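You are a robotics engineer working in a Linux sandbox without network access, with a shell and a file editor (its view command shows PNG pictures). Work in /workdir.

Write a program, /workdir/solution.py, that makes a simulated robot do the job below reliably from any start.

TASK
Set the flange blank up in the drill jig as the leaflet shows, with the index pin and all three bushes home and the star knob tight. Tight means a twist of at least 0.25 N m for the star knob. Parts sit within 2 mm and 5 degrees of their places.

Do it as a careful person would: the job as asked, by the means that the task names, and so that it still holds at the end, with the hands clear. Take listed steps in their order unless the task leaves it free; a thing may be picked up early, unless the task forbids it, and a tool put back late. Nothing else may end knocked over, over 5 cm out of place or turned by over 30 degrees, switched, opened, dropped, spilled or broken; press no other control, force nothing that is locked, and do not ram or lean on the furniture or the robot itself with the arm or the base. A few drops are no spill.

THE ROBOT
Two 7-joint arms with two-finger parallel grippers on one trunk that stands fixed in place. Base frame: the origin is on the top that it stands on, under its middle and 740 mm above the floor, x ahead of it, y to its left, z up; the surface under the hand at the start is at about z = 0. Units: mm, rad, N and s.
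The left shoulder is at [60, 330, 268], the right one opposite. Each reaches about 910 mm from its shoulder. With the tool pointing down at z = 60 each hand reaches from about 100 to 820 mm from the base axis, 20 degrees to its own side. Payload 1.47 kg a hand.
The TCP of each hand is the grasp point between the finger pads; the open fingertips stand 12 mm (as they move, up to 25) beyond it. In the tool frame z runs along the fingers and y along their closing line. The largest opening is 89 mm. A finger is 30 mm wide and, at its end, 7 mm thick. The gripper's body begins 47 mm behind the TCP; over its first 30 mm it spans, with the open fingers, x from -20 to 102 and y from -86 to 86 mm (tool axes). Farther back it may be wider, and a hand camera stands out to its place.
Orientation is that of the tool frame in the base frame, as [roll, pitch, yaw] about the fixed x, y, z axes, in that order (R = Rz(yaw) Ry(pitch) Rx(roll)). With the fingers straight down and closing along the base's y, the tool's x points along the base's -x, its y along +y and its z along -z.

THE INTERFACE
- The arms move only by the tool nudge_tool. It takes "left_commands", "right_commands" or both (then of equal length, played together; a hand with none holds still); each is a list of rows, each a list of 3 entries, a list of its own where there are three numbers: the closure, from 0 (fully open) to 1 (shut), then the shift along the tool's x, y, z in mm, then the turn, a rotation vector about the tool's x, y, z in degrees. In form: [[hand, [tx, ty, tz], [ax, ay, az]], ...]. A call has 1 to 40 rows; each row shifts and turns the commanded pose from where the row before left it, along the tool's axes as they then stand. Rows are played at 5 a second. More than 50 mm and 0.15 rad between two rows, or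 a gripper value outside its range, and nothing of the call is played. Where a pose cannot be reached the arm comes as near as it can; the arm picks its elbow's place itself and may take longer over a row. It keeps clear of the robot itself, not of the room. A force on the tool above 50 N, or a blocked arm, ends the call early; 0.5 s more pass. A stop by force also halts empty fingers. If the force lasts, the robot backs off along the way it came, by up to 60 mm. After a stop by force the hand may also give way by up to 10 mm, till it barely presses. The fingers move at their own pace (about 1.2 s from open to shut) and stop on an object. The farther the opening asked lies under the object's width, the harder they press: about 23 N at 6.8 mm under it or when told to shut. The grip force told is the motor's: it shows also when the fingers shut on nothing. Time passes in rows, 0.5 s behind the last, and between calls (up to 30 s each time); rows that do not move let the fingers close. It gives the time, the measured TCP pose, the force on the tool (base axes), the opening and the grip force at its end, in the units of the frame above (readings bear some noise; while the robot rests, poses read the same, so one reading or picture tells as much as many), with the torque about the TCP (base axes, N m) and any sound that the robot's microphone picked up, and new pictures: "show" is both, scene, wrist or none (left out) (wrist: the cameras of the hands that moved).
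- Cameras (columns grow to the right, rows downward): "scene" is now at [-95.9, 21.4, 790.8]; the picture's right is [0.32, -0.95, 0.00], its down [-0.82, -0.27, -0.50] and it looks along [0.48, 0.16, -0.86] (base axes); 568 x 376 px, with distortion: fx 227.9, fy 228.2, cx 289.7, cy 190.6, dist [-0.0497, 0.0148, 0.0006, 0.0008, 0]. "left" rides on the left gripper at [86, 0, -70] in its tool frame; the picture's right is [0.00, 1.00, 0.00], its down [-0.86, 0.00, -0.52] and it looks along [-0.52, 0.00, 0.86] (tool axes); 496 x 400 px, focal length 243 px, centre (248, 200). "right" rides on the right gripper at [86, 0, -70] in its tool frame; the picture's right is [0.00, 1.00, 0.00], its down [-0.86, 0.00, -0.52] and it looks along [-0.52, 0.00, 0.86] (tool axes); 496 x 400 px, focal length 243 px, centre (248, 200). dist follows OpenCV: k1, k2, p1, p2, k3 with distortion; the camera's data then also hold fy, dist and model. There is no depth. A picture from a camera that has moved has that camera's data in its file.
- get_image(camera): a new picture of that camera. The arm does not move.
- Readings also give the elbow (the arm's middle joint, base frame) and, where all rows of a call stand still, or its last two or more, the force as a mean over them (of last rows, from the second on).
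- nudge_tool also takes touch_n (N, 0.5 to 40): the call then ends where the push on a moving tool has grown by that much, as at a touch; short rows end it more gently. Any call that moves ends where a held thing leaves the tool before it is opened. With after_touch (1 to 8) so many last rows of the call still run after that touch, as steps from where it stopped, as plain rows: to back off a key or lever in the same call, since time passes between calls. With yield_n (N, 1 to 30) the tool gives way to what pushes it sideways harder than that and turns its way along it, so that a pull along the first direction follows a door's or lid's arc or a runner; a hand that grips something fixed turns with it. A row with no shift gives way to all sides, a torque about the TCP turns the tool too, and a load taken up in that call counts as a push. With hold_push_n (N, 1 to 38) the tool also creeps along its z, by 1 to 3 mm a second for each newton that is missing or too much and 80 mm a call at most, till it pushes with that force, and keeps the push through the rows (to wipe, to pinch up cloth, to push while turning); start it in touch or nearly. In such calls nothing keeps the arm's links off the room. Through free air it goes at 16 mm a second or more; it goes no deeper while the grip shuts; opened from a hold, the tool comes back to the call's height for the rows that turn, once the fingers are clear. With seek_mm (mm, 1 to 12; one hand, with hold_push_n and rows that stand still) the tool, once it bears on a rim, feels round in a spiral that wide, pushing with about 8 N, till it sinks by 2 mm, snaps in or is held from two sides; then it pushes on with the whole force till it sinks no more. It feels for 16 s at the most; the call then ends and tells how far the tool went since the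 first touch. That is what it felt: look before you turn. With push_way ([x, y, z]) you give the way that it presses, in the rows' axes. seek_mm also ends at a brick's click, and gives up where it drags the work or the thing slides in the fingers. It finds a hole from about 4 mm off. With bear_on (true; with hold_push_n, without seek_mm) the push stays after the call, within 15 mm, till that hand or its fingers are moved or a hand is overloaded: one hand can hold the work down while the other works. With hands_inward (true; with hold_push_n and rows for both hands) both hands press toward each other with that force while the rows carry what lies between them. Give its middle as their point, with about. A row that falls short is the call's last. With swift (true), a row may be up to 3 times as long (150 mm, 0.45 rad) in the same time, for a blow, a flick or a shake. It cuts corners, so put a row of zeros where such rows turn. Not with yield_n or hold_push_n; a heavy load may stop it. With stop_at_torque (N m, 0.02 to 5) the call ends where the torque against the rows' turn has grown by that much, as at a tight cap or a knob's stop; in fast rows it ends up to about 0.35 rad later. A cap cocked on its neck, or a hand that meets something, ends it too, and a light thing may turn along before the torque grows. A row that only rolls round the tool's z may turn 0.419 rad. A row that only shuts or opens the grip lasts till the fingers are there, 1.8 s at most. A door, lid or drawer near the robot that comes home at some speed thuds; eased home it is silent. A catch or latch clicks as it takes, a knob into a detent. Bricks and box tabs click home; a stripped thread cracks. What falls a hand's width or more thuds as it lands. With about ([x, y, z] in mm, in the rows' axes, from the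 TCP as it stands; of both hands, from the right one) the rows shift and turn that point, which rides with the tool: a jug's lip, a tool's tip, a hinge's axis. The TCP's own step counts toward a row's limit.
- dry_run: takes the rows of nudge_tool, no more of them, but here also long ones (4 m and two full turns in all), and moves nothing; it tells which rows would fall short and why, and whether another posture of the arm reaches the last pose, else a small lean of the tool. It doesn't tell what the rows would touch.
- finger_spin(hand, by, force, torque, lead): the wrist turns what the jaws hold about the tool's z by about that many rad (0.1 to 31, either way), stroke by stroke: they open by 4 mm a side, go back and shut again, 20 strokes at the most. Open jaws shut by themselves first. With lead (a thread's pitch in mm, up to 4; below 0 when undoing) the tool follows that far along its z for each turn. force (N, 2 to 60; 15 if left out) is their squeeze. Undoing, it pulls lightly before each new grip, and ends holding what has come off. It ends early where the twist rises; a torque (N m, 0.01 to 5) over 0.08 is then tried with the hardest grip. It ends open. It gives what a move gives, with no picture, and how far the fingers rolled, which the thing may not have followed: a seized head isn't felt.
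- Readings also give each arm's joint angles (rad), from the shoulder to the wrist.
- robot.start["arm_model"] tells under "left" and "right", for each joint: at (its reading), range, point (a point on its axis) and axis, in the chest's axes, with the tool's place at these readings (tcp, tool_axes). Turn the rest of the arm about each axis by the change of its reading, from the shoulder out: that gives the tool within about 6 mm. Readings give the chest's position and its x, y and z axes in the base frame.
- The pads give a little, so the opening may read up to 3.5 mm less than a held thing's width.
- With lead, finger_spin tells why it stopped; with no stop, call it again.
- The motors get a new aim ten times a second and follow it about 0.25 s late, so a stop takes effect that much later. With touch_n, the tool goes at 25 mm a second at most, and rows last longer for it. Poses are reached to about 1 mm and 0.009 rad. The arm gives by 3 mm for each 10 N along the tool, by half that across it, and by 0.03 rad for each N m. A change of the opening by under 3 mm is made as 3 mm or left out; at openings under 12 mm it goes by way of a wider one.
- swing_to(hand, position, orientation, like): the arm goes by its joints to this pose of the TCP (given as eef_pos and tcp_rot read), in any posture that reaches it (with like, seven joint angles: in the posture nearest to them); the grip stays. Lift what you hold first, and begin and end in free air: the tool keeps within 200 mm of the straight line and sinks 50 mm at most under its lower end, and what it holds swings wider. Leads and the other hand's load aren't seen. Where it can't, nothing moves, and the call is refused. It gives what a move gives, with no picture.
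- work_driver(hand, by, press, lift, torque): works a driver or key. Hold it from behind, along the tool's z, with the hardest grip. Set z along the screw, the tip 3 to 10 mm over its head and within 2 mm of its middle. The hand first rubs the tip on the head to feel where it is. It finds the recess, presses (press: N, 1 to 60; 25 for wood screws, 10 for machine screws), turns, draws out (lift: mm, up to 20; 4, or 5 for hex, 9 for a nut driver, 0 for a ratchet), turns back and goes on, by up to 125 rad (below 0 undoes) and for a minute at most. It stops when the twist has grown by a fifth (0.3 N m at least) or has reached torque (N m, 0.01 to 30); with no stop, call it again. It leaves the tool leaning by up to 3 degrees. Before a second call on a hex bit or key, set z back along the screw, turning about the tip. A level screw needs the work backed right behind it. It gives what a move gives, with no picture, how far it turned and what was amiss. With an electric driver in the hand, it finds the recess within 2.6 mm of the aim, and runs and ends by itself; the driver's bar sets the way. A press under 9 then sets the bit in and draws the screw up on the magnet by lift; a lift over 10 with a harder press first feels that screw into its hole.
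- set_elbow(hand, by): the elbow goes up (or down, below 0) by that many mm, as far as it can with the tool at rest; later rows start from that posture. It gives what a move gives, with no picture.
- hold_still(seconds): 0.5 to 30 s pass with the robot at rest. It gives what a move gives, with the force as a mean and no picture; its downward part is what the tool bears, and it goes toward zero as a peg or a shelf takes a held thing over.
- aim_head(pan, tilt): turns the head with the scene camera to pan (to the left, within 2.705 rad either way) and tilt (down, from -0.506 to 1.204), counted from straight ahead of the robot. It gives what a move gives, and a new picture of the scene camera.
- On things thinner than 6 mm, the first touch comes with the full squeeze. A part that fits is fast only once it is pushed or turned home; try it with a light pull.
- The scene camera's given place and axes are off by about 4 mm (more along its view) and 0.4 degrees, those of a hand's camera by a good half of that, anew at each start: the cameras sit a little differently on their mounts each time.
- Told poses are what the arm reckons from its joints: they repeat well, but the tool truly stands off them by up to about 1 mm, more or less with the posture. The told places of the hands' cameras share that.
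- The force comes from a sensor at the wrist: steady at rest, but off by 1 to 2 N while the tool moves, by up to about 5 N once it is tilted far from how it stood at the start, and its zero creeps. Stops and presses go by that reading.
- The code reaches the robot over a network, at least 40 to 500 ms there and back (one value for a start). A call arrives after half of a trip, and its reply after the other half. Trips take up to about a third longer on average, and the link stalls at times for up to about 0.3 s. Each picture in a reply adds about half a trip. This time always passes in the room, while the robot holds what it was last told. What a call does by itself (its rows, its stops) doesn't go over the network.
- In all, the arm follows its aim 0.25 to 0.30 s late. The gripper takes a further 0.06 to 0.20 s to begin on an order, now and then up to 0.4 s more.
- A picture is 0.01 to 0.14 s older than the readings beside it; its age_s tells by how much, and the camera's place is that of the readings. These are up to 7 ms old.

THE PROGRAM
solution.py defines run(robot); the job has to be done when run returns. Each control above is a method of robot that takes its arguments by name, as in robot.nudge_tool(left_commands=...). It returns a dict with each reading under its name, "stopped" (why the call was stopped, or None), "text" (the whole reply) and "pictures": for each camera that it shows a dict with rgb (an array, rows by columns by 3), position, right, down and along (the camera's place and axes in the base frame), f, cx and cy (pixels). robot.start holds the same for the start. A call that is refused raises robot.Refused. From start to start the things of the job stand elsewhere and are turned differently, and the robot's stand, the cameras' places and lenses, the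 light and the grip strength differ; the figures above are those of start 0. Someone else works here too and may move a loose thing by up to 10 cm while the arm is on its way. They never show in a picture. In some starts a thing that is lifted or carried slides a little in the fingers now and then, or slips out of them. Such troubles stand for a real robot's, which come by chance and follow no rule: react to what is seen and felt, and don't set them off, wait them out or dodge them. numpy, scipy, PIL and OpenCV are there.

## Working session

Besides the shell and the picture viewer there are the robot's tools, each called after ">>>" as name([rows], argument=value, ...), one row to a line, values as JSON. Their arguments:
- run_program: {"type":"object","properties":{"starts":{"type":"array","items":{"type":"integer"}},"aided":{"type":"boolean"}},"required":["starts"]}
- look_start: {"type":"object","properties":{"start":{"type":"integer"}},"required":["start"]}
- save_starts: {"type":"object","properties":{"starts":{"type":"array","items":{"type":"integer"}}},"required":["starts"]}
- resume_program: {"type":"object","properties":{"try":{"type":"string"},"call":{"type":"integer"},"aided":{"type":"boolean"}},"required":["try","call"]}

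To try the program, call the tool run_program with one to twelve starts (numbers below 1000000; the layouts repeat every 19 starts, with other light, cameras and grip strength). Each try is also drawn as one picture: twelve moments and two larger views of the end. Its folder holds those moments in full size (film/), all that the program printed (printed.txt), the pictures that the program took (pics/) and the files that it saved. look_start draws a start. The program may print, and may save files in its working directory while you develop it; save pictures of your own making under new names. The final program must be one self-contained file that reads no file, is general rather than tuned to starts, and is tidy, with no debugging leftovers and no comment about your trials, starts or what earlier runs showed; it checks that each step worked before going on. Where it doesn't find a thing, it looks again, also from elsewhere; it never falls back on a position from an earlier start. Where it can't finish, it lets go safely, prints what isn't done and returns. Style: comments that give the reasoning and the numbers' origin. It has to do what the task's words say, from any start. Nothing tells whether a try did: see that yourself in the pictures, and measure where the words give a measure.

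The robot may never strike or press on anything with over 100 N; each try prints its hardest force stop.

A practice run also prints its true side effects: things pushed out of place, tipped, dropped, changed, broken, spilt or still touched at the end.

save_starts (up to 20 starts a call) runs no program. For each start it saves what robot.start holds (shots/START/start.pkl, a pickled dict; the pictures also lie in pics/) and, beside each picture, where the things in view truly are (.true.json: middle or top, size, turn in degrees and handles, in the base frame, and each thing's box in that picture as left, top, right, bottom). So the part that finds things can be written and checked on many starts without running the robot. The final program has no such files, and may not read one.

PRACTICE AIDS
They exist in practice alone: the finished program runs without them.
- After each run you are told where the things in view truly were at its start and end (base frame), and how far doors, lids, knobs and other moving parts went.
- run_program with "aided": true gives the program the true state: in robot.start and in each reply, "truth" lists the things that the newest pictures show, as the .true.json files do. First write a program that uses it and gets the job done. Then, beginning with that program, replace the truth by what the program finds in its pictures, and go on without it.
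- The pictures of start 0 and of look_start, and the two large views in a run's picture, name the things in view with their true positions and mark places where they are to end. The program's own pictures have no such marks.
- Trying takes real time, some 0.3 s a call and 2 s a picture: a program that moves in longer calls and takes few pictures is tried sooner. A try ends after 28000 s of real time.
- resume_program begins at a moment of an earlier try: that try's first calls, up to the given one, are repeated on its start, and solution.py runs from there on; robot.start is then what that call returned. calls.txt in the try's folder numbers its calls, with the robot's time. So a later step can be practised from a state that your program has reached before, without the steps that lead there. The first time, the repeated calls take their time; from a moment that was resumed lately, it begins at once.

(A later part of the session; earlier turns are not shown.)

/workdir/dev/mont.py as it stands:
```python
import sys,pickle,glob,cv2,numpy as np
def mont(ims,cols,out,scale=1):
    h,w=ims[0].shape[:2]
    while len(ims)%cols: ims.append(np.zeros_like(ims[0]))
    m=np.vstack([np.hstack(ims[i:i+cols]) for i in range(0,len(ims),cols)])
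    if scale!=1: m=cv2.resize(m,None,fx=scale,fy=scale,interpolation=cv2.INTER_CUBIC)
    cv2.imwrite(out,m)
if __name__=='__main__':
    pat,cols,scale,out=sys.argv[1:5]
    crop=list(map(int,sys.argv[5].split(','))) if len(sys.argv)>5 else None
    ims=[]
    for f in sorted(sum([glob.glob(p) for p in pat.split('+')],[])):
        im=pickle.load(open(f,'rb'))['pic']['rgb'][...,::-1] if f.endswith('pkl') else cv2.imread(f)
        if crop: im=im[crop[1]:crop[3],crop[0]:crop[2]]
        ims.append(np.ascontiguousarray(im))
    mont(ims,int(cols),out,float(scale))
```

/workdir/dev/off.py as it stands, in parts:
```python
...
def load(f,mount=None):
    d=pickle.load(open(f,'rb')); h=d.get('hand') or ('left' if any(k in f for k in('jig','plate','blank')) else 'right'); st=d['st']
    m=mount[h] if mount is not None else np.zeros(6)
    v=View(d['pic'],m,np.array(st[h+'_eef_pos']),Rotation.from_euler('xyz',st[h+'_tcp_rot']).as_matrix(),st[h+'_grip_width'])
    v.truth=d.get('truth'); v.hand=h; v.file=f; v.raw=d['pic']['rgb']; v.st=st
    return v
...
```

```bash
cd /workdir && cat src/6_job.py
```

```text
# ---------------------------------------------------------------------------------------------------------------------
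# The job

# The leaflet's steps: the part, where its foot ends in the jig's frame, and the height at which the foot meets what
# guides it (spigot, hub, plate or stud). The knob's place is where it starts on the thread.
Step = namedtuple('Step', 'name place entry')
STEPS = [Step('flange blank', [0, 0, 26], 46), Step('jig plate', [0, 0, 36], 56), Step('index pin', [POST, 0, 22], 48),
         *[Step('drill bush', hole + 37 * UP, 48) for hole in BUSH_HOLES],
         Step('clamp washer', [0, 0, 62], 82), Step('star knob', [0, 0, 80], 82)]
KNOB_HOME = 71.0        # the top of the washer

# A grip takes the point at height `along` on the part's axis, `aside` along the tool's x and `depth` within the
# fingertips. The depths keep the fingers about 2 mm off the bench and off the part's shoulder.
Grip = namedtuple('Grip', 'width along aside depth pitch', defaults=[0, 0, 0])
UPRIGHT = {'flange blank': Grip(36, 13), 'jig plate': Grip(48, 14.5), 'index pin': Grip(17.5, 28.5),
           'drill bush': Grip(20, 13, -2), 'clamp washer': Grip(46, 1.8), 'star knob': Grip(39.5, 13)}
LYING = {'index pin': Grip(17.5, 35, 0, 7), 'drill bush': Grip(20, 17, 0, 8), 'star knob': Grip(43, 21, 0, 12)}
# The hand clears the bench from a pitch of -60 to one of +30, which is just enough to stand a lying part up.
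TO_STAND = {'index pin': Grip(17.5, 35, -10, 6.3, -60), 'drill bush': Grip(20, 17, -9, 6.5, -60),
            'star knob': Grip(43, 21, -1, 13, -60)}
# For a part that is upside down: a grip, and the pitch at which it is laid on its side.
TO_LAY = {'index pin': (Grip(17.5, 35, -8, 7), -60), 'drill bush': (Grip(20, 17, -8, 4), -60),
          'star knob': (Grip(22, 7, -11, 4, -60), 30)}
# A way to take a part: the grip, the yaws to choose from, the pitch at which the part is then put down again (None if
# it can go straight to the jig), and the room that the hand needs.
Way = namedtuple('Way', 'grip yaws release room', defaults=[None, 0])

CARRY = 150.0           # TCP height at which every held part clears the stud (82) and the tin (70)
CAMERA = np.array([86.0, 0.0, -70.0])


def grip_pose(part, grip, yaw):
    return pose_with(part.place(grip.along * UP), [grip.aside, 0, fingertip(grip.width) - grip.depth], yaw, grip.pitch)


def ways_to_take(part):
    """The ways to take a part as it rests, the best first."""
    name, yaws = part.name, range(0, 360, 15)
    if name == 'star knob':     # across its flats
        yaws = [part.yaw + angle for angle in range(0, 360, 60)]
    if part.tilt > 135:
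        return [Way(TO_LAY[name][0], yaws, TO_LAY[name][1])]
    if part.tilt > 45:          # if the leaning hand has no room, the part is first laid somewhere else
        way = heading(part.axes[:, 2])
        return [Way(TO_STAND[name], [way], 30, room=5), Way(LYING[name], [way, way + 180], 0)]
    grip = UPRIGHT[name]
    ways = [Way(grip, yaws)]
    for pitch in (20, -20, 30, -35):    # only a leaning hand gets at a part that stands close to an arm's foot
        leaning = grip._replace(pitch=pitch)
        if name not in LYING:           # a flat part is taken 6 mm from the fingers' lower corner
            leaning = leaning._replace(along=grip.along + 6 * math.sin(math.radians(abs(pitch))), aside=math.copysign(9, pitch))
        ways.append(Way(leaning, yaws, pitch))
    return ways


def upright_pitch(held):
    """The pitch at which a held part stands upright."""
    return math.degrees(math.atan2(*-held.axes[[0, 2], 2]))


class Job:
    def __init__(self, robot):
        self.robot = robot
        self.arms = [Arm(robot, 'left'), Arm(robot, 'right')]
        self.bench = self.walls = self.jig = None
        self.done = 0           # steps
        self.loose = []         # the parts that are not in their seats, where they were last seen
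        self.surveys = 0

    # ----- what stands where

    def seat(self, step):
        return Thing(step.name, self.jig.place(step.place), self.jig.axes)

    def assembly(self):
        return [self.jig] + [self.seat(step) for step in STEPS[:self.done]]

    def locate_jig(self, arm, views, held=(), **options):
        """Takes the jig's place from the widest thing in it that lies open to view. Tells whether it was seen.

        Once the plate is on, its yaw counts as the jig's: the seats of pin and bushes turn with it.
        """
        landmark, *others = self.assembly()[min(self.done, 2):]
        seen = fit_edges(landmark, views, np.eye(3)[:2], landmark.spins, [*others, *held], **options)
        if seen.match > 0.4:
            self.jig = Thing('jig', at_height(seen.at, 0), seen.axes)
            arm.jig_at = self.jig.at
        return seen.match > 0.4

    def obstacles(self, but=None):
        things = [thing for thing in self.assembly() + self.loose if thing is not but]
        return Obstacles(np.max([self.bench.clutter, self.bench.walls, *map(footprint, things)], axis=0))

    def survey(self):
        """Photographs the whole bench from 400 mm up and finds the jig and all loose parts."""
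        views = []
        shift = [(0, 0), (-40, 70), (15, -70)][self.surveys % 3]       # each time from other places
        self.surveys += 1
        for arm, outer, inner in zip(self.arms, (480, -330), (200, -60)):
            self.make_room(arm)
            for x, y, pitch in ((270, outer, -25), (445, outer, -10), (445, inner, -10), (270, inner, -25)):
                spot = np.array([x + shift[0], y + shift[1], 400])
                try:
                    arm.go(pose_with(spot, CAMERA, arm.facing(spot + [70, 0, 0], 25).yaw, pitch))
                except Setback:
                    pass        # a picture from where the hand got to serves as well
                views.append(arm.look())
        self.bench = Bench(views, [arm.foot for arm in self.arms])
        self.walls = Obstacles(self.bench.walls)
        if not self.jig:
            self.jig = next((jig for jig in self.bench.search('jig') if jig.match > 0.3), None)
            if not self.jig:
                raise Setback('the jig was not found')
        self.loose = []
        wanted = [step.name for step in STEPS[self.done:]]
        for name in dict.fromkeys(wanted):
            found = self.bench.search(name, self.assembly() + self.loose)
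            self.loose += [part for part in found[:wanted.count(name)] if part.match > 0.15]
        self.bench.forget(self.assembly() + self.loose)

    def calibrate(self, arm):
        """Finds how the camera really sits on the hand, from views of the jig at three yaws and two heights."""
        views = []
        for twist, z in ((40, 230), (40, 140), (130, 140), (220, 140)):
            pose = arm.facing(at_height(self.jig.at, z), twist)
            self.travel(arm, pose)
            views.append(arm.look())
        if not self.locate_jig(arm, views, reaches=(8, 5, 3, 2, 1.5), calibrate=True):
            arm.mount[:] = 0
            raise Setback(f'the {arm.side} camera could not be calibrated')

    # ----- getting about

    def parking(self, arm):
        return arm.facing([280, 620 * arm.sense, 320], 30)

    def make_room(self, arm):
        for other in self.arms:
            if other is not arm and apart(other.aim.at, self.parking(other).at) > 30:
                self.travel(other, self.parking(other))

    def route(self, arm, goal):
        """Up to carrying height, across, and down; round the leaflet, the mast and the arm's foot if need be."""
        start, end = arm.aim.raised(CARRY), goal.raised(CARRY)
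        if apart(start.at, end.at) < 10 and abs(arm.twist(start) - arm.twist(end)) < 10:
            return [goal]
        if not self.walls:
            return [start, end, goal]
        points = np.concatenate([hand_points(89), *([arm.held.outline()] if arm.held else [])])
        needed = min(20, *[self.walls.clearance(pose, points) - 3 for pose in (start, end)])
        reach = min(200, *[apart(pose.at, arm.foot) - 5 for pose in (start, end)])
        middle = arm.between(start, end, 0.5)
        spots = sorted(box_points([[200, -500, middle.at[2]], [500, 600, middle.at[2]]], 100),
                       key=lambda spot: apart(start.at, spot) + apart(spot, end.at))
        detours = [[arm.facing(spot, arm.twist(middle), middle.pitch)] for spot in spots[:16]]
        # The last resort turns the hand only at the point between.
        detours += [[arm.facing(spot, arm.twist(pose), pose.pitch) for pose in (start, end)] for spot in spots[:16]]
        for detour in [[], *detours]:
            path = [start, *detour, end]
            if all(apart(pose.at, arm.foot) > reach and self.walls.clearance(pose, points) > needed
                   for pose in arm.steps(path, 48)[len(arm.steps([start], 48)):]):
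                return path + [goal]
        raise Setback('there is no clear way')

    def travel(self, arm, goal):
        arm.go(*self.route(arm, goal))

    def can_reach(self, arm, pose):
        try:
            return arm.reaches(self.route(arm, pose))
        except Setback:
            return False

    # ----- taking a part

    def grips(self, arm, part, way, obstacles):
        """The poses and openings for a way to take a part: first those with room round the hand, then the nearest."""
        options = []
        for pose in filter(arm.may_reach, [grip_pose(part, way.grip, yaw) for yaw in way.yaws]):
            poses = [arm.aim, pose]
            if part.name == 'jig plate' and way.release is None:    # the grip also settles the hand's yaw in the jig
                poses.append(Pose(self.jig.at, pose.yaw + self.jig.yaw - part.yaw))
            turning = np.abs(np.diff([arm.twist(each) for each in poses])).sum()
            for spare in (22, 12):
                room = obstacles.clearance(pose, hand_points(way.grip.width + spare))
                if room >= way.room and arm.may_reach(poses[-1]):
                    options.append((min(room, 12) + spare / 4 - turning / 100, pose, way.grip.width + spare))
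        return [option[1:] for option in sorted(options, key=lambda option: -option[0])]

    def plan(self, part):
        """Chooses the arm, the way, the pose and the opening with which to take a part."""
        def effort(arm):        # within 450 mm of both, the arm that is out already does it
            return max(apart(part.at, arm.foot), 450) + 60 * (apart(arm.aim.at, self.parking(arm).at) < 30)

        obstacles = self.obstacles(but=part)
        for arm in sorted(self.arms, key=effort):
            self.make_room(arm)
            for way in ways_to_take(part):
                refused = set()
                for pose, opening in self.grips(arm, part, way, obstacles):
                    sector = arm.twist(pose) // 30      # a dry run takes time, and its neighbours would fare alike
                    if sector not in refused and self.can_reach(arm, pose):
                        return arm, way, pose, opening
                    refused.add(sector)
        self.loose.remove(part)
        raise Setback(f'no hand can get at the {part.name}')

    def sight(self, part, views, reach):
        """Finds the part anew in close views, and notes where it is, or that it is gone."""
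        self.loose.remove(part)
        seen = triangulate(part, views) if len(views) > 1 else None
        if not seen:
            seen = recognise(part.name, part.middle, views, reach, part.floor)
            if seen.match < 0.2:
                raise Setback(f'the {part.name} is not where it was')
        self.loose.append(seen)
        return seen

    def approach(self, arm, part, pose, opening):
        """Goes to just above the part, looking at it twice on the way. Returns it as now seen."""
        arm.closure = 1 - opening / 89
        self.travel(arm, pose.raised(CARRY))
        views = [arm.look()]
        seen = self.sight(part, views, 40)
        if apart(seen.middle, part.middle) > 12:
            return seen
        above = max(part.outline()[:, 2].max(), seen.outline()[:, 2].max()) + 42    # the fingertips stay 17 mm off
        arm.go(pose.shifted(at_height(seen.middle - part.middle, above - pose.at[2])), step=30)
        return self.sight(seen, [*views, arm.look()], 8)

    def pick(self, arm, part, grip):
        """Grips the part with the hand that is just above it."""
        yaw = arm.aim.yaw
        if 45 < part.tilt < 135:
            yaw += wrap(heading(part.axes[:, 2]) - yaw, 180)
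        elif part.name == 'star knob':
            yaw += wrap(part.yaw - yaw, 60)
        pose = grip_pose(part, grip, yaw)
        arm.go(pose._replace(at=at_height(pose.at, arm.aim.at[2] - 10)))
        if arm.feel(pose, 6) and arm.at[2] > pose.at[2] + 3:
            raise Setback(f'something is in the way of the fingers at the {part.name}')
        arm.grip(0)
        arm.take_stock()
        if not -5 < arm.opening - grip.width < 4.5:
            raise Setback(f'the fingers did not get the {part.name}')
        arm.held = part.relative(arm.at, arm.axes)
        arm.held.at[1] -= arm.held.place(grip.along * UP)[1]        # the jaws centre it
        self.loose.remove(part)

    def fetch(self, name):
        """Gets a part upright into a hand that points down, if need be by way of the bench. Returns that arm."""
        for _ in range(12):
            parts = [part for part in self.loose if part.name == name]
            if not parts:
                self.survey()
                continue
            part = max(parts, key=lambda part: (part.tilt < 45, part.match))
            arm, way, pose, opening = self.plan(part)
            if not arm.mount.any():
                self.calibrate(arm)
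                continue
            seen = self.approach(arm, part, pose, opening)
            if np.linalg.norm(seen.middle - part.middle) < 12 and seen.axes[:, 2] @ part.axes[:, 2] > 0.9:
                self.pick(arm, seen, way.grip)
                if way.release is None:
                    return arm
                self.set_down(arm, way.release)
        raise Setback(f'the {name} could not be taken')

    def set_down(self, arm, pitch):
        """Puts the held part on a free patch of the bench, from where it can be taken as it then lies."""
        held, obstacles = arm.held, self.obstacles()
        points = np.concatenate([hand_points(round(arm.opening) + 22), held.outline()])
        size = np.linalg.norm(held.outline() - held.middle, axis=1).max()
        spots = [spot for spot in box_points([[160, -480, 0], [600, 560, 0]], 40)
                 if AREA.read(obstacles.gaps, spot)[0] > size + 30 and 260 < apart(spot, arm.foot) < 600]
        for spot in sorted(spots, key=lambda spot: apart(spot, arm.at)):
            for twist in sorted(range(45, 316, 45), key=lambda twist: abs(twist - arm.twist(arm.aim))):
                pose = pose_with(spot, held.middle, arm.facing(spot, twist).yaw, pitch)
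                pose = pose.shifted(-(points @ pose.axes[2] + pose.at[2]).min() * UP)
                axes = pose.axes @ held.axes
                if axes[2, 2] > 0.7:
                    part, poses = rest(held.name, spot, 0, heading(axes[:, 0])), [pose]
                else:
                    part = rest(held.name, spot, 0, heading(axes[:, 2]), 90)
                    poses = [pose, grip_pose(part, TO_STAND[held.name], heading(axes[:, 2]))]
                if (all(arm.may_reach(each) and obstacles.clearance(each, points) > 12 for each in poses)
                        and all(self.can_reach(arm, each) for each in poses)):
                    self.travel(arm, pose.shifted(12 * UP))
                    arm.feel(pose.shifted(-4 * UP), 3)
                    self.let_go(arm)
                    self.loose.append(part)
                    return
        raise Setback(f'there is no room to put the {held.name} down')

    def let_go(self, arm):
        arm.held = None
        arm.grip(arm.opening + 16)
        arm.take_stock()
        arm.go(arm.aim.shifted(45 * UP), step=23)

    # ----- fitting a part

    def fitting(self, arm, step, yaw):
        """The pose in which the held part is in its seat."""
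        if step.name == 'jig plate':
            yaw = self.jig.yaw - heading(Pose(UP, 0).axes @ arm.held.axes[:, 0])
        return pose_with(self.seat(step).at, arm.held.at, yaw)

    def fitting_yaw(self, arm, step):
        yaws = range(0, 360, 15)
        if step.name == 'drill bush':       # the fingers go either side of the hole, clear of the collar
            yaws = [heading(self.seat(step).at - self.jig.at) + angle for angle in (180, 0)]
        elif step.name == 'star knob':      # with room for the first half turn
            return arm.facing(self.jig.at, 180).yaw + 100
        obstacles, points = self.obstacles(), hand_points(UPRIGHT[step.name].width + 16)

        def merit(yaw):
            pose = self.fitting(arm, step, yaw)
            turning = abs(arm.twist(pose) - arm.twist(arm.aim))
            return arm.may_reach(pose), min(obstacles.clearance(pose, points), 10) - turning / 100

        return max(yaws, key=merit)

    def check_grip(self, arm, view):
        """Measures where the part now sits in the fingers. Only a wide part's size tells how far away it is."""
        part = arm.held.carried(view.tool_at, view.tool_axes)
        ray = part.place(part.shape.body.top * UP) - view.camera()[0]
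        ray, across = ray / np.linalg.norm(ray), view.tool_axes[:, 1]
        shifts = [np.cross(ray, across), across] + [ray] * (part.name not in LYING)
        fits = [fit_edges(part.moved(slide * shifts[0]), [view], shifts, part.spins) for slide in (0, -3, 3, -6, 6)]
        best = max(fits, key=lambda fit: fit.match - 0.03 * np.linalg.norm(fit.at - part.at))
        if best.match > 0.4:
            arm.held = best.relative(view.tool_at, view.tool_axes)

    def insert(self, arm, step):
        """Lowers the held part into its seat."""
        self.jig.at = arm.jig_at
        yaw = self.fitting_yaw(arm, step)
        self.travel(arm, self.fitting(arm, step, yaw).raised(CARRY))
        view = arm.look()
        self.check_grip(arm, view)
        if self.done > 1:       # the blank and the plate hide the jig
            self.locate_jig(arm, [view], [arm.held.carried(view.tool_at, view.tool_axes)])
        pose, depth = self.fitting(arm, step, yaw), step.entry - step.place[2]
        arm.go(pose.raised(CARRY), pose.shifted((depth + 5) * UP), step=25)
        # The mouths are chamfered, and draw the part in if the hand gives way to them.
        arm.push(8, 1.2 + depth / 14, yield_n=2)
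        if arm.at[2] > pose.at[2] + max(depth - 2.5, 2):
            arm.push(8, 0.6, seek_mm=4)
        if arm.at[2] > pose.at[2] + 2:
            arm.push(14, 1.2 + depth / 14, yield_n=2)
        if arm.at[2] > pose.at[2] + 3.5:
            raise Setback(f'the {step.name} does not go in')

    def check_seat(self, arm, step):
        """Looks whether the part, now let go, is in its seat."""
        view = arm.look()
        if self.done > 1:       # the pin draws the plate round
            self.locate_jig(arm, [view], [self.seat(step)])
        seat = self.seat(step)
        seen = fit_edges(seat, [view], [UP, view.tool_axes[:, 1]], seat.spins, self.assembly())
        askew = abs(wrap(seen.yaw - seat.yaw)) if step.name == 'jig plate' else 0
        if seen.match < 0.3 or np.linalg.norm(seen.at - seat.at) > 2 or askew > 2.5:
            self.loose.append(seen if seen.match > 0.3 else seat)
            raise Setback(f'the {step.name} is not home')

    def tighten(self, arm, step):
        """Screws the knob down: 9 mm at a pitch of 1.5 mm, six turns."""
        foot = arm.held.carried(arm.at, arm.axes).at
        arm.push(4, 0.4, [pose_with(foot, arm.held.at, arm.aim.yaw - angle) for angle in range(21, 211, 21)])
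        arm.held = None
        arm.grip(54)
        arm.take_stock()
        arm.go(Pose(at_height(self.jig.at, arm.at[2]), arm.aim.yaw))
        for _ in range(5):
            stopped = arm.do('finger_spin', hand=arm.side, by=20, force=20, torque=0.5, lead=1.5)
            arm.take_stock()
            if stopped:
                break
        arm.closure = 1 - arm.opening / 89
        self.let_go(arm)
        self.check_seat(arm, step._replace(place=[0, 0, KNOB_HOME]))

    def recover(self):
        """Leaves both hands empty and off the bench."""
        for arm in self.arms:
            arm.take_stock()
            if arm.held and arm.opening > 8:
                self.set_down(arm, upright_pitch(arm.held))
            arm.held = None
            if arm.aim.at[2] < CARRY - 5:
                self.let_go(arm)
                arm.go(arm.aim.raised(CARRY))

    def work(self):
        for arm in self.arms:
            arm.unfold(self.parking(arm))
        setbacks = 0
        while self.done < len(STEPS) and setbacks < 8:
            step = STEPS[self.done]
            try:
                if setbacks:
                    self.recover()
                arm = self.fetch(step.name)
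                self.insert(arm, step)
                if step.name == 'star knob':
                    self.tighten(arm, step)
                else:
                    self.let_go(arm)
                    self.check_seat(arm, step)
                self.done, setbacks = self.done + 1, 0
            except (Setback, self.robot.Refused) as setback:
                print(setback)
                setbacks += 1


def run(robot):
    job = Job(robot)
    job.work()
    for arm in job.arms:
        job.travel(arm, job.parking(arm))
    for step in STEPS[job.done:]:
        print(f'Not done: the {step.name} is not fitted.')
```

```bash
cd /workdir && cat dev/debug.py dev/lg.sh dev/off.py dev/build.sh; ls runs | tail -8; ls runs/017_start25 | grep -v '^v' ; grep -n "finger_spin" runs/017_start25/log.txt | cut -c1-700
```

```text
# ======================================= development only =======================================
import pickle, sys, time, traceback
LOG = open('log.txt', 'w'); DEPTH = [0]; LAST = {'clock': 0, 'truth': None}
def f1(a, n=1): return '[' + ' '.join(f'{x:.{n}f}' for x in np.ravel(a)) + ']'
def short(o):
    if isinstance(o, Thing):
        return f"<{o.name.split()[-1]} {f1(o.at)} y{(o.yaw if not 45 < o.tilt < 135 else heading(o.axes[:, 2])):.1f} t{o.tilt:.1f} m{o.match:.2f}>"
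    if isinstance(o, Pose): return f'P({f1(o.at)} y{wrap(o.yaw):.0f} p{o.pitch:.0f})'
    if isinstance(o, Arm): return o.side[0].upper()
    if isinstance(o, Step): return o.name.split()[-1]
    if isinstance(o, View): return f'v{o.number}'
    if isinstance(o, (Job, range, Grip, Way)): return ''
    if isinstance(o, (list, tuple)): return '(' + ' '.join(short(x) for x in o[:8]) + ')'
    if isinstance(o, np.ndarray): return f1(o) if o.size < 7 else '#'
    if isinstance(o, float): return f'{o:.1f}'
    return str(o)
def log(*a): LOG.write(f"{LAST['clock']:6.1f} " + ' ' * DEPTH[0] + ' '.join(map(str, a)) + '\n'); LOG.flush()
def traced(owner, name, after=None, quiet=False):
    fn = getattr(owner, name)
    def wrapper(*a, **k):
        if not quiet: log('>', name, *[short(x) for x in a])
        DEPTH[0] += 1; t = time.process_time()
        try: r = fn(*a, **k)
        except Setback as e:
            if not getattr(e, 'told', 0): log('!!', name, e); e.told = 1
            raise
        finally: DEPTH[0] -= 1
        dt = time.process_time() - t
        if r is not None or after: log('=', name, short(r) if r is not None else '', after(*a) if after else '', f'cpu{dt:.1f}' if dt > 0.7 else '')
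        return r
    setattr(owner, name, wrapper)
_do = Arm.do
def do(self, control, **o):
    r = _do(self, control, **o); rep = self.reply; LAST['clock'] = rep['clock']
    if 'show' not in o:
        opts = {k: v for k, v in o.items() if k in ('touch_n', 'hold_push_n', 'seek_mm', 'by', 'torque', 'yield_n')}
        extra = [f'{k}={v}' for k, v in rep.items() if 'since the first' in k or 'rolled' in k or 'sound' in k or 'heard' in k or 'micro' in k]
        log('.', short(self), control[:5], len(o.get(self.side + '_commands', [])), opts or '', f1(self.at), f'a{f1(Rotation.from_matrix(self.axes).as_euler("xyz", degrees=True) % 360 - [180, 0, 180] - [0, 360 * (self.axes[2, 0] > 0), 0])}' if 'hold_push_n' in o else '', f'w{self.opening}', 'F' + f1(rep[self.side + '_force']),
            'J' + f1(rep[self.side + '_joint angles']), *extra, '| STOP ' + r[:230] if r else '')
    return r
Arm.do = do
_look = Arm.look; COUNT = [0]
def look(self):
    v = _look(self); COUNT[0] += 1; v.number = COUNT[0]; rep = self.reply; LAST['truth'] = rep.get('truth')
    pickle.dump({'pic': rep['pictures'][self.side], 'hand': self.side, 'mount': self.mount.copy(), 'held': self.held and (self.held.name, self.held.at, self.held.axes),
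                 'st': {k: x for k, x in rep.items() if k not in ('pictures', 'truth')}, 'truth': rep.get('truth')}, open(f'v{v.number:03d}.pkl', 'wb'))
    log('. look', short(v), short(self), short(self.aim))
    return v
Arm.look = look
def truth_near(name, at):
    c = [t for t in LAST['truth'] or [] if t['name'] == name]
    if not c: return ''
    t = min(c, key=lambda t: apart(t['centre'], at)); return f"TRUE {f1(t['centre'], 0)} y{t['yaw']} t{t['tilt']}"
_fit = fit_edges
def fit_edges(thing, views, *a, **k):
    r = _fit(thing, views, *a, **k)
    if sys._getframe(1).f_code.co_name in ('locate_jig', 'check_seat'): log('  fit', short(views), short(r), 'moved', f1((r.at - thing.at) @ (views[0].tool_axes if len(views) == 1 else np.eye(3))))
    return r
for _n in ('fetch', 'insert', 'set_down', 'tighten', 'pick'): traced(Job, _n)
traced(Job, 'plan', quiet=True)
traced(Job, 'survey', lambda j: short([j.jig]) + ' '.join(short(p) for p in j.loose))
traced(Job, 'calibrate', lambda j, a: f1(a.mount, 2) + short(j.jig))
traced(Job, 'sight', lambda j, p, *a: truth_near(p.name, p.at), quiet=True)
traced(Job, 'check_grip', lambda j, a, v: short(a.held) + f' pitch {upright_pitch(a.held):.1f} tcp {f1(a.at)} ' + truth_near(a.held.name, a.at), quiet=True)
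traced(Job, 'check_seat', lambda j, a, s: truth_near(s.name, j.seat(s).at), quiet=True)
_run = run
def run(robot):
    try: _run(robot)
    except Exception: log(traceback.format_exc()); raise
    log('END'); print('clock', LAST['clock'])
#!/bin/bash
# lg.sh run from to [pattern] [anti-pattern]: log lines between two clock times
awk -v a=$2 -v b=$3 '$1>=a && $1<=b' /workdir/runs/$1/log.txt | sed -E 's/ J\[[^]]*\]//; s/the [a-z]* tool went since the first touch//; s/nudge //; s/hold_push_n/push/; s/seek_mm/seek/; s/ +/ /g; s/^ //; s/ m0.00//g; s/ y0.0 t0.0//g; s/ t0.0//g; s/(; the commanded|\(the readings).*//; s/stopped in //'"; s/'//g" | grep -E "${4:-.}" | grep -Ev "${5:-^$}" | cut -c1-${W:-170} | head -${N:-30}
import sys,glob,pickle,time
sys.path.insert(0,'/workdir/dev')
for f in sorted(glob.glob('/workdir/src/[0-9]*.py')): exec(compile(open(f).read(),f,'exec'))
from mont import mont
def load(f,mount=None):
    d=pickle.load(open(f,'rb')); h=d.get('hand') or ('left' if any(k in f for k in('jig','plate','blank')) else 'right'); st=d['st']
    m=mount[h] if mount is not None else np.zeros(6)
    v=View(d['pic'],m,np.array(st[h+'_eef_pos']),Rotation.from_euler('xyz',st[h+'_tcp_rot']).as_matrix(),st[h+'_grip_width'])
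    v.truth=d.get('truth'); v.hand=h; v.file=f; v.raw=d['pic']['rgb']; v.st=st
    return v
PAL=np.array([(60,140,60),(255,255,255),(130,110,100),(0,0,0),(255,60,0),(0,0,255),(0,220,255),(60,120,170)],np.uint8)
def labimg(v):
    im=PAL[v.labels].copy(); im[~v.clear]=(im[~v.clear]*.5+[120,0,120]).astype(np.uint8); return im
def overlay(v,things,centre,half=45,k=4):
    u=np.rint(v.project(np.array(centre,float))).astype(int); x0,y0=u-half
    im=cv2.warpAffine(v.raw[...,::-1],np.array([[k,0,(0.5-x0)*k-.5],[0,k,(0.5-y0)*k-.5]]),(2*half*k,2*half*k),flags=cv2.INTER_CUBIC)
    im=(255*(im/255.)**.75).astype(np.uint8)
    for t,mode in things:
        if mode=='edges':
            loc,px,n,_=trace_edges(v,t,1.5,())
            for p in v.project(t.place(loc)): cv2.circle(im,(int((p[0]+.5-x0)*k),int((p[1]+.5-y0)*k)),1,(255,0,255),-1)
        else:
            for p in v.project(t.outline()): cv2.circle(im,(int((p[0]+.5-x0)*k),int((p[1]+.5-y0)*k)),1,(0,255,255),-1)
    return im
np.set_printoptions(suppress=True,precision=2,linewidth=200)
def lv(run,n):
    f=f'/workdir/runs/{run}/v{n:03d}.pkl'; d=pickle.load(open(f,'rb')); v=load(f,{d['hand']:d['mount'].copy()}); v.held=d['held'] and Thing(*d['held']); v.number=n
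    return v
def true_thing(v,name,near):
    t=min([t for t in v.truth if t['name']==name],key=lambda t:apart(t['centre'],near)); h=SHAPES[name].height
    A=turn('z',t['yaw']); return Thing(name,np.array(t['centre'],float)-[0,0,h/2]-(16.5*A[:,0] if name=='jig plate' else 0),A)
#!/bin/bash
# build.sh [extra files]: concatenates the sources into solution.py
cd /workdir && cat src/[0-9]*.py "$@" > solution.py && python3 -m py_compile solution.py && wc -l solution.py
013_start41
013_start43
014_start43
015_start43
016_start33
016_start43
017_start25
017_start29
calls.txt
film
film.png
log.txt
pics
printed.txt
solution.py
```

```bash
cd /workdir && grep -n "finge" runs/017_start25/log.txt | cut -c1-600 | head; T=$(grep "> tighten" runs/017_start25/log.txt | head -1 | awk '{print $1}'); W=260 N=26 dev/lg.sh 017_start25 $(python3 -c "print($T-20)") 9999; grep -n "finger_spin" runs/017_start25/calls.txt | cut -c1-500
```

```text
93: 111.5  !! set_down the jig plate slipped out of the fingers
325: 421.9  . R finge 0 {'by': 20, 'torque': 0.5} [389.7 -50.3 111.0]  w58.1 F[0.0 0.2 -0.2] J[0.5 0.1 0.2 2.3 -0.0 0.8 2.6] fingers rolled=16.406 
326: 486.8  . R finge 0 {'by': 20, 'torque': 0.5} [389.0 -49.6 107.5]  w58.1 F[0.0 0.4 -0.1] J[0.5 0.1 0.2 2.4 -0.0 0.7 2.6] fingers rolled=15.708 
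327: 511.9  . R finge 0 {'by': 20, 'torque': 0.5} [390.3 -50.3 107.3]  w58.1 F[0.0 0.4 -0.2] J[0.4 0.1 0.3 2.4 -0.0 0.7 0.7] fingers rolled=1.885 | STOP the twist at the wrist rose to the torque asked for
329.7 . R 13 [240.5 -111.6 47.9] w39.1 F[0.0 0.1 -0.6] 
331.3 . R 4 {touch_n: 3} [239.9 -112.0 34.9] w39.1 F[-0.3 -0.2 1.0] | STOP row 4 (right hand): the force on the tool changed by as much as was asked
332.5 . R 1 [239.9 -112.0 34.9] w55.2 F[-0.1 0.3 0.1] 
333.5 . R 2 [239.3 -112.3 80.1] w55.2 F[0.0 0.4 0.0] 
333.5 = plan (R P([240.0 -120.0 36.9] y-86 p0) 61.5) 
334.8 . R 3 [239.9 -120.5 150.2] w61.2 F[-0.3 0.3 -0.2] 
335.6 . look v59 R P([239.8 -120.3 149.9] y-86 p0)
335.6 = sight <knob [240.9 -118.3 0.0] y30.0 m0.77> TRUE [241 -119 14] y-146.0 t0 
337.0 . R 3 [240.9 -118.7 69.2] w61.2 F[0.2 0.1 -0.8] 
337.7 . look v60 R P([240.6 -118.6 69.9] y-86 p-0)
337.7 = sight <knob [240.9 -119.5 0.0] y34.4 m0.71> TRUE [241 -119 14] y-146.0 t0 
337.7 > pick R <knob [240.9 -119.5 0.0] y34.4 m0.71> 
338.8 . R 1 [241.0 -119.1 60.5] w61.2 F[-0.1 0.3 0.0] 
340.7 . R 6 {touch_n: 6} [241.8 -119.1 37.2] w61.2 F[-0.1 0.3 -0.1] 
342.6 . R 1 [241.8 -119.4 37.3] w39.1 F[-0.5 0.2 0.0] 
342.6 = fetch R cpu1.1
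342.6 > insert R knob
345.2 . R 10 [389.3 -49.1 150.5] w39.1 F[-0.1 0.2 -0.7] 
346.0 . look v61 R P([388.3 -49.3 150.6] y-40 p0)
346.0 = check_grip <knob [-0.1 0.8 37.3] y58.7 t179.8> pitch -0.1 tcp [388.3 -49.3 150.6] TRUE [389 -49 127] y-99.0 t1 
346.0 fit (v61) <plate [389.9 -50.0 36.0] y-89.3 m0.41> moved [-0.4 0.1 0.0]
347.4 . R 3 [390.0 -50.7 124.6] w39.1 F[-0.1 0.3 -0.6] 
349.4 . R 7 {push: 8, yield_n: 2} [389.8 -50.0 117.4] a[-0.4 0.1 -39.6] w39.1 F[-1.2 -0.3 7.2] 
349.4 > tighten R knob
356.4 . R 32 {push: 4} [390.2 -50.4 116.3] a[-0.4 0.0 110.2] w39.1 F[-0.1 -0.5 2.8] 
357.6 . R 1 [389.6 -49.7 114.6] w54.0 F[-0.1 0.2 -0.2] 
219:219 421.9 s finger_spin
220:220 486.8 s finger_spin
221:221 511.9 s finger_spin
```

```bash
cd /workdir && W=200 N=12 dev/lg.sh 017_start25 357 530; cat runs/017_start25/printed.txt | cut -c1-300 | tail -8; ls runs/017_start25/*.json runs/017_start25/*.txt 2>/dev/null; ls /workdir /workdir/start0/pics
```

```text
357.6 . R 1 [389.6 -49.7 114.6] w54.0 F[-0.1 0.2 -0.2] 
358.3 . R 1 [389.8 -49.8 114.7] w54.0 F[0.0 0.3 -0.2] 
421.9 . R finge 0 {by: 20, torque: 0.5} [389.7 -50.3 111.0] w58.1 F[0.0 0.2 -0.2] fingers rolled=16.406 
486.8 . R finge 0 {by: 20, torque: 0.5} [389.0 -49.6 107.5] w58.1 F[0.0 0.4 -0.1] fingers rolled=15.708 
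511.9 . R finge 0 {by: 20, torque: 0.5} [390.3 -50.3 107.3] w58.1 F[0.0 0.4 -0.2] fingers rolled=1.885 | STOP the twist at the wrist rose to the torque asked for
513.0 . R 1 [390.2 -50.2 107.2] w73.9 F[0.0 0.4 -0.2] 
514.2 . R 2 [389.8 -50.5 152.6] w73.9 F[-0.1 0.8 -0.6] 
515.0 . look v62 R P([389.7 -50.5 152.2] y-178 p-0)
515.0 fit (v62) <plate [388.9 -49.6 36.0] y-89.1 m0.46> moved [-1.0 -0.4 -0.0]
515.0 fit (v62) <knob [388.9 -49.7 72.0] y-81.1 m0.13> moved [0.0 0.0 -1.0]
515.0 !! check_seat the star knob is not home
515.0 > fetch star knob
    job.travel(arm, job.parking(arm))
    ~~~~~~~~~~^^^^^^^^^^^^^^^^^^^^^^^
  File "solution.py", line 956, in travel
    arm.go(*self.route(arm, goal))
    ~~~~~~^^^^^^^^^^^^^^^^^^^^^^^^
  File "solution.py", line 753, in go
    raise Setback(f'the {self.side} hand did not arrive: {stopped or "out of reach"}')
<run_path>.Setback: the right hand did not arrive: stopped in row 2 (right hand): the force on the tool passed its limit at 52 N (the readings are from after the stop); the commanded pose is now the measured one
runs/017_start25/calls.txt
runs/017_start25/log.txt
runs/017_start25/printed.txt
/workdir:
__pycache__
dev
pics
runs
shots
solution.py
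src
start0

/workdir/start0/pics:
000_left.json
000_left.png
000_right.json
000_right.png
000_scene.json
000_scene.png
```

```bash
cd /workdir && cat runs/01[3-7]*/log.txt | grep -o "STOP.*" | sed -E 's/row [0-9]+/row N/; s/[0-9.]+ (N|mm|rad|s)/X \1/g; s/(left|right) hand/H/' | cut -c1-240 | sort | uniq -c | sort -rn | head -12; python3 - <<'E'
import json,glob
f=sorted(glob.glob('/workdir/shots/0/pics/*scene*.true.json')+glob.glob('/workdir/shots/0/*scene*.true.json'))[0]
d=json.load(open(f))
for t in (d if isinstance(d,list) else d.get('things',d)): print({k:v for k,v in t.items() if k!='box'})
E
```

```text
     17 STOP stopped in row N (H): it sank and bears again, or is held from two sides; the commanded pose is now the measured one
     15 STOP stopped in row N (H): the force on the tool changed by as much as was asked; the commanded pose now lies on the row's line, as far along as the tool got
      9 STOP stopped in row N (H): the force on the tool passed its limit at X N (the readings are from after the stop); the commanded pose is now the measured one
      7 STOP stopped in row N (H): the held thing left the tool; the commanded pose is now the measured one
      1 STOP the twist at the wrist rose to the torque asked for
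      1 STOP stopped in row N (H): the arm was blocked (arm near the other arm); the commanded pose is now the measured one
{'name': 'flange blank', 'centre': [253.0, 158.0, 15.0], 'size': [100.0, 100.0, 30.0], 'yaw': -47.0, 'tilt': 0, 'foot_top_z': [0.0, 30.0]}
{'name': 'jig plate', 'centre': [443.0, 390.0, 13.0], 'size': [141.0, 108.0, 26.0], 'yaw': -25.0, 'tilt': 0, 'foot_top_z': [0.0, 26.0]}
{'name': 'drill bush', 'centre': [584.0, -144.0, 12.0], 'size': [20.0, 20.0, 23.0], 'yaw': 88.0, 'tilt': 0, 'foot_top_z': [0.0, 23.0]}
{'name': 'drill bush', 'centre': [495.0, -13.0, 10.0], 'size': [20.0, 20.0, 23.0], 'yaw': 91.0, 'tilt': 90, 'foot_top_z': [-4.0, 24.0]}
{'name': 'drill bush', 'centre': [200.0, -3.0, 12.0], 'size': [20.0, 20.0, 23.0], 'yaw': -114.0, 'tilt': 0, 'foot_top_z': [0.0, 23.0]}
{'name': 'index pin', 'centre': [498.0, 77.0, 22.0], 'size': [18.0, 18.0, 44.0], 'yaw': 100.0, 'tilt': 0, 'foot_top_z': [0.0, 44.0]}
{'name': 'clamp washer', 'centre': [480.0, 189.0, 5.0], 'size': [46.0, 46.0, 9.0], 'yaw': 124.0, 'tilt': 0, 'foot_top_z': [0.0, 9.0]}
{'name': 'star knob', 'centre': [250.0, -93.0, 14.0], 'size': [44.0, 40.0, 28.0], 'yaw': 124.0, 'tilt': 0, 'foot_top_z': [0.0, 28.0]}
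{'name': 'bush block', 'centre': [441.0, -77.0, 11.0], 'size': [220.0, 64.0, 21.0], 'yaw': -88.0, 'tilt': 0, 'foot_top_z': [0.0, 21.0]}
{'name': 'flange jig leaflet', 'centre': [668.0, 189.0, 133.0], 'size': [420.0, 193.0, 265.0], 'yaw': -87.0, 'tilt': 0, 'foot_top_z': [0.0, 265.0]}
```

```bash
cd /workdir && python3 - <<'E'
import json,glob,os
import numpy as np
for s in range(19):
    seen={}
    for f in glob.glob(f'/workdir/shots/{s}/**/*.true.json',recursive=True):
        d=json.load(open(f))
        for t in (d if isinstance(d,list) else d.get('things',d)): seen[(t['name'],tuple(t['centre']))]=t
    T=list(seen.values())
    blk=[t for t in T if t['name']=='bush block']
    out=[]
    for t in T:
        if t['name']=='drill bush':
            s_=f"z{t['centre'][2]:.0f}t{t['tilt']}"
            if blk:
                b=blk[0]; a=np.radians(b['yaw']); d=np.array(t['centre'][:2])-b['centre'][:2]; u=d@[np.cos(a),np.sin(a)]; v=d@[-np.sin(a),np.cos(a)]
                gap=np.hypot(max(abs(u)-110,0),max(abs(v)-32,0)); s_+=f'/{gap:.0f}'
            out.append(s_)
    print(s,*out,[ (t['name'],t['centre'][2],t['tilt']) for t in T if t['name'] in('index pin','star knob','clamp washer') and (t['tilt']>5 or t['foot_top_z'][0]>2)])
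E
```

```text
0 z12t0/109 z10t90/24 z12t0/206 []
1 z12t0/228 z12t0/227 z12t0/106 []
2 z12t0/106 z12t0/50 z12t0/100 []
3 z12t0/133 z12t0/143 z12t0/154 []
4 z12t0/231 z12t0/167 z12t0/37 []
5 z12t0/70 z12t0/121 []
6 z12t0/140 z12t0/156 z12t0/41 []
7 z12t0/59 z12t0/29 z12t0/99 []
8 z12t0/102 z12t0/183 z12t0/252 []
9 z12t0/65 z12t0/242 z12t0/133 []
10 z12t0/117 []
11 z12t0/52 z12t0/79 z12t0/195 [('index pin', 31.0, 0)]
12 z12t0/117 z12t0/78 z12t0/55 []
13 z12t0/246 z12t0/251 z12t0/78 []
14 z12t0/162 z12t0/272 z12t0/253 []
15 z12t0/190 z12t0/240 z12t0/47 []
16 z12t0/182 z12t0/86 []
17 z12t180/113 z12t0/144 z12t0/110 []
18 z12t0/76 z12t0/62 z12t0/79 []
```

```bash
cd /workdir && for r in 016_start33 016_start43 017_start25 017_start29; do echo $r; grep -B1 -E "= check_seat|!! check_seat" runs/$r/log.txt | grep "fit" | sed -E 's/.*<([a-z]+) .* m([0-9.]+)> moved (.*)/\1 \2 \3/' | tr '\n' ';'; echo; done; cat runs/01[3-7]*/log.txt | grep -B2 "left the tool" | sed -E 's/ J\[.*//; s/ +/ /g; s/F\[.*//' | cut -c1-100 | head -28
```

```text
016_start33
blank 0.72 [0.0 0.1 0.7];plate 0.85 [-0.0 -0.0 0.3];pin 1.00 [-0.0 0.1 0.7];bush 0.33 [0.0 0.0 -1.0];
016_start43
blank 0.70 [-0.0 0.1 0.5];plate 0.91 [0.0 -0.2 0.2];pin 1.00 [-0.0 2.1 -0.3];pin 1.00 [-0.0 -0.0 0.8];
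017_start25
blank 0.99 [0.0 0.3 -0.1];plate 0.87 [-0.0 0.6 0.2];pin 1.00 [-0.0 0.3 0.2];bush 1.00 [-0.0 -0.2 0.3];bush 1.00 [0.0 -0.0 0.6];bush 1.00 [0.0 -0.1 0.6];washer 0.68 [-0.0 -0.1 0.9];knob 0.13 [0.0 0.0 -1.0];
017_start29
blank 0.86 [-0.0 0.1 -0.1];plate 0.90 [-0.0 -0.3 0.9];pin 0.96 [-0.0 0.1 0.3];bush 1.00 [-0.0 0.1 1.0];bush 1.00 [0.0 -0.1 0.8];
 327.8 = fetch L 
 327.8 > insert L bush
 329.4 . L nudge 14 [320.5 -31.1 149.3] w0.0 
--
 640.1 > set_down R 30
 644.7 . R nudge 18 [245.1 -16.7 42.9] w19.2 
 645.8 . R nudge 4 {'touch_n': 3} [245.7 -17.1 44.0] w0.0 
--
 111.9 . R nudge 1 [192.0 288.8 40.8] w36.0 
 111.9 > set_down R 20
 116.2 . R nudge 40 [211.0 236.8 150.1] w0.0 
--
 449.4 . L nudge 1 [340.3 241.6 88.5] w19.9 
 467.5 . L nudge 3 {'hold_push_n': 12, 'seek_mm': 3} [339.6 241.0 73.3] a[-0.0 0.2 -90.3] w19.9 
 469.0 . L nudge 3 [339.7 241.2 95.2] w0.0 
--
 107.8 = fetch L 
 107.8 > insert L plate
 109.4 . L nudge 11 [392.8 62.3 151.0] w12.7 
 109.4 !! insert the left hand did not arrive: stopped in row 5 (left hand): the held thing left the
--
 123.3 = fetch L cpu1.8
 123.3 > insert L plate
 124.6 . L nudge 33 [319.8 398.6 149.0] w22.5 
 124.6 !! insert the left hand did not arrive: stopped in row 4 (left hand): the held thing left the
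--
 265.8 = fetch R 
 265.8 > insert R bush
```

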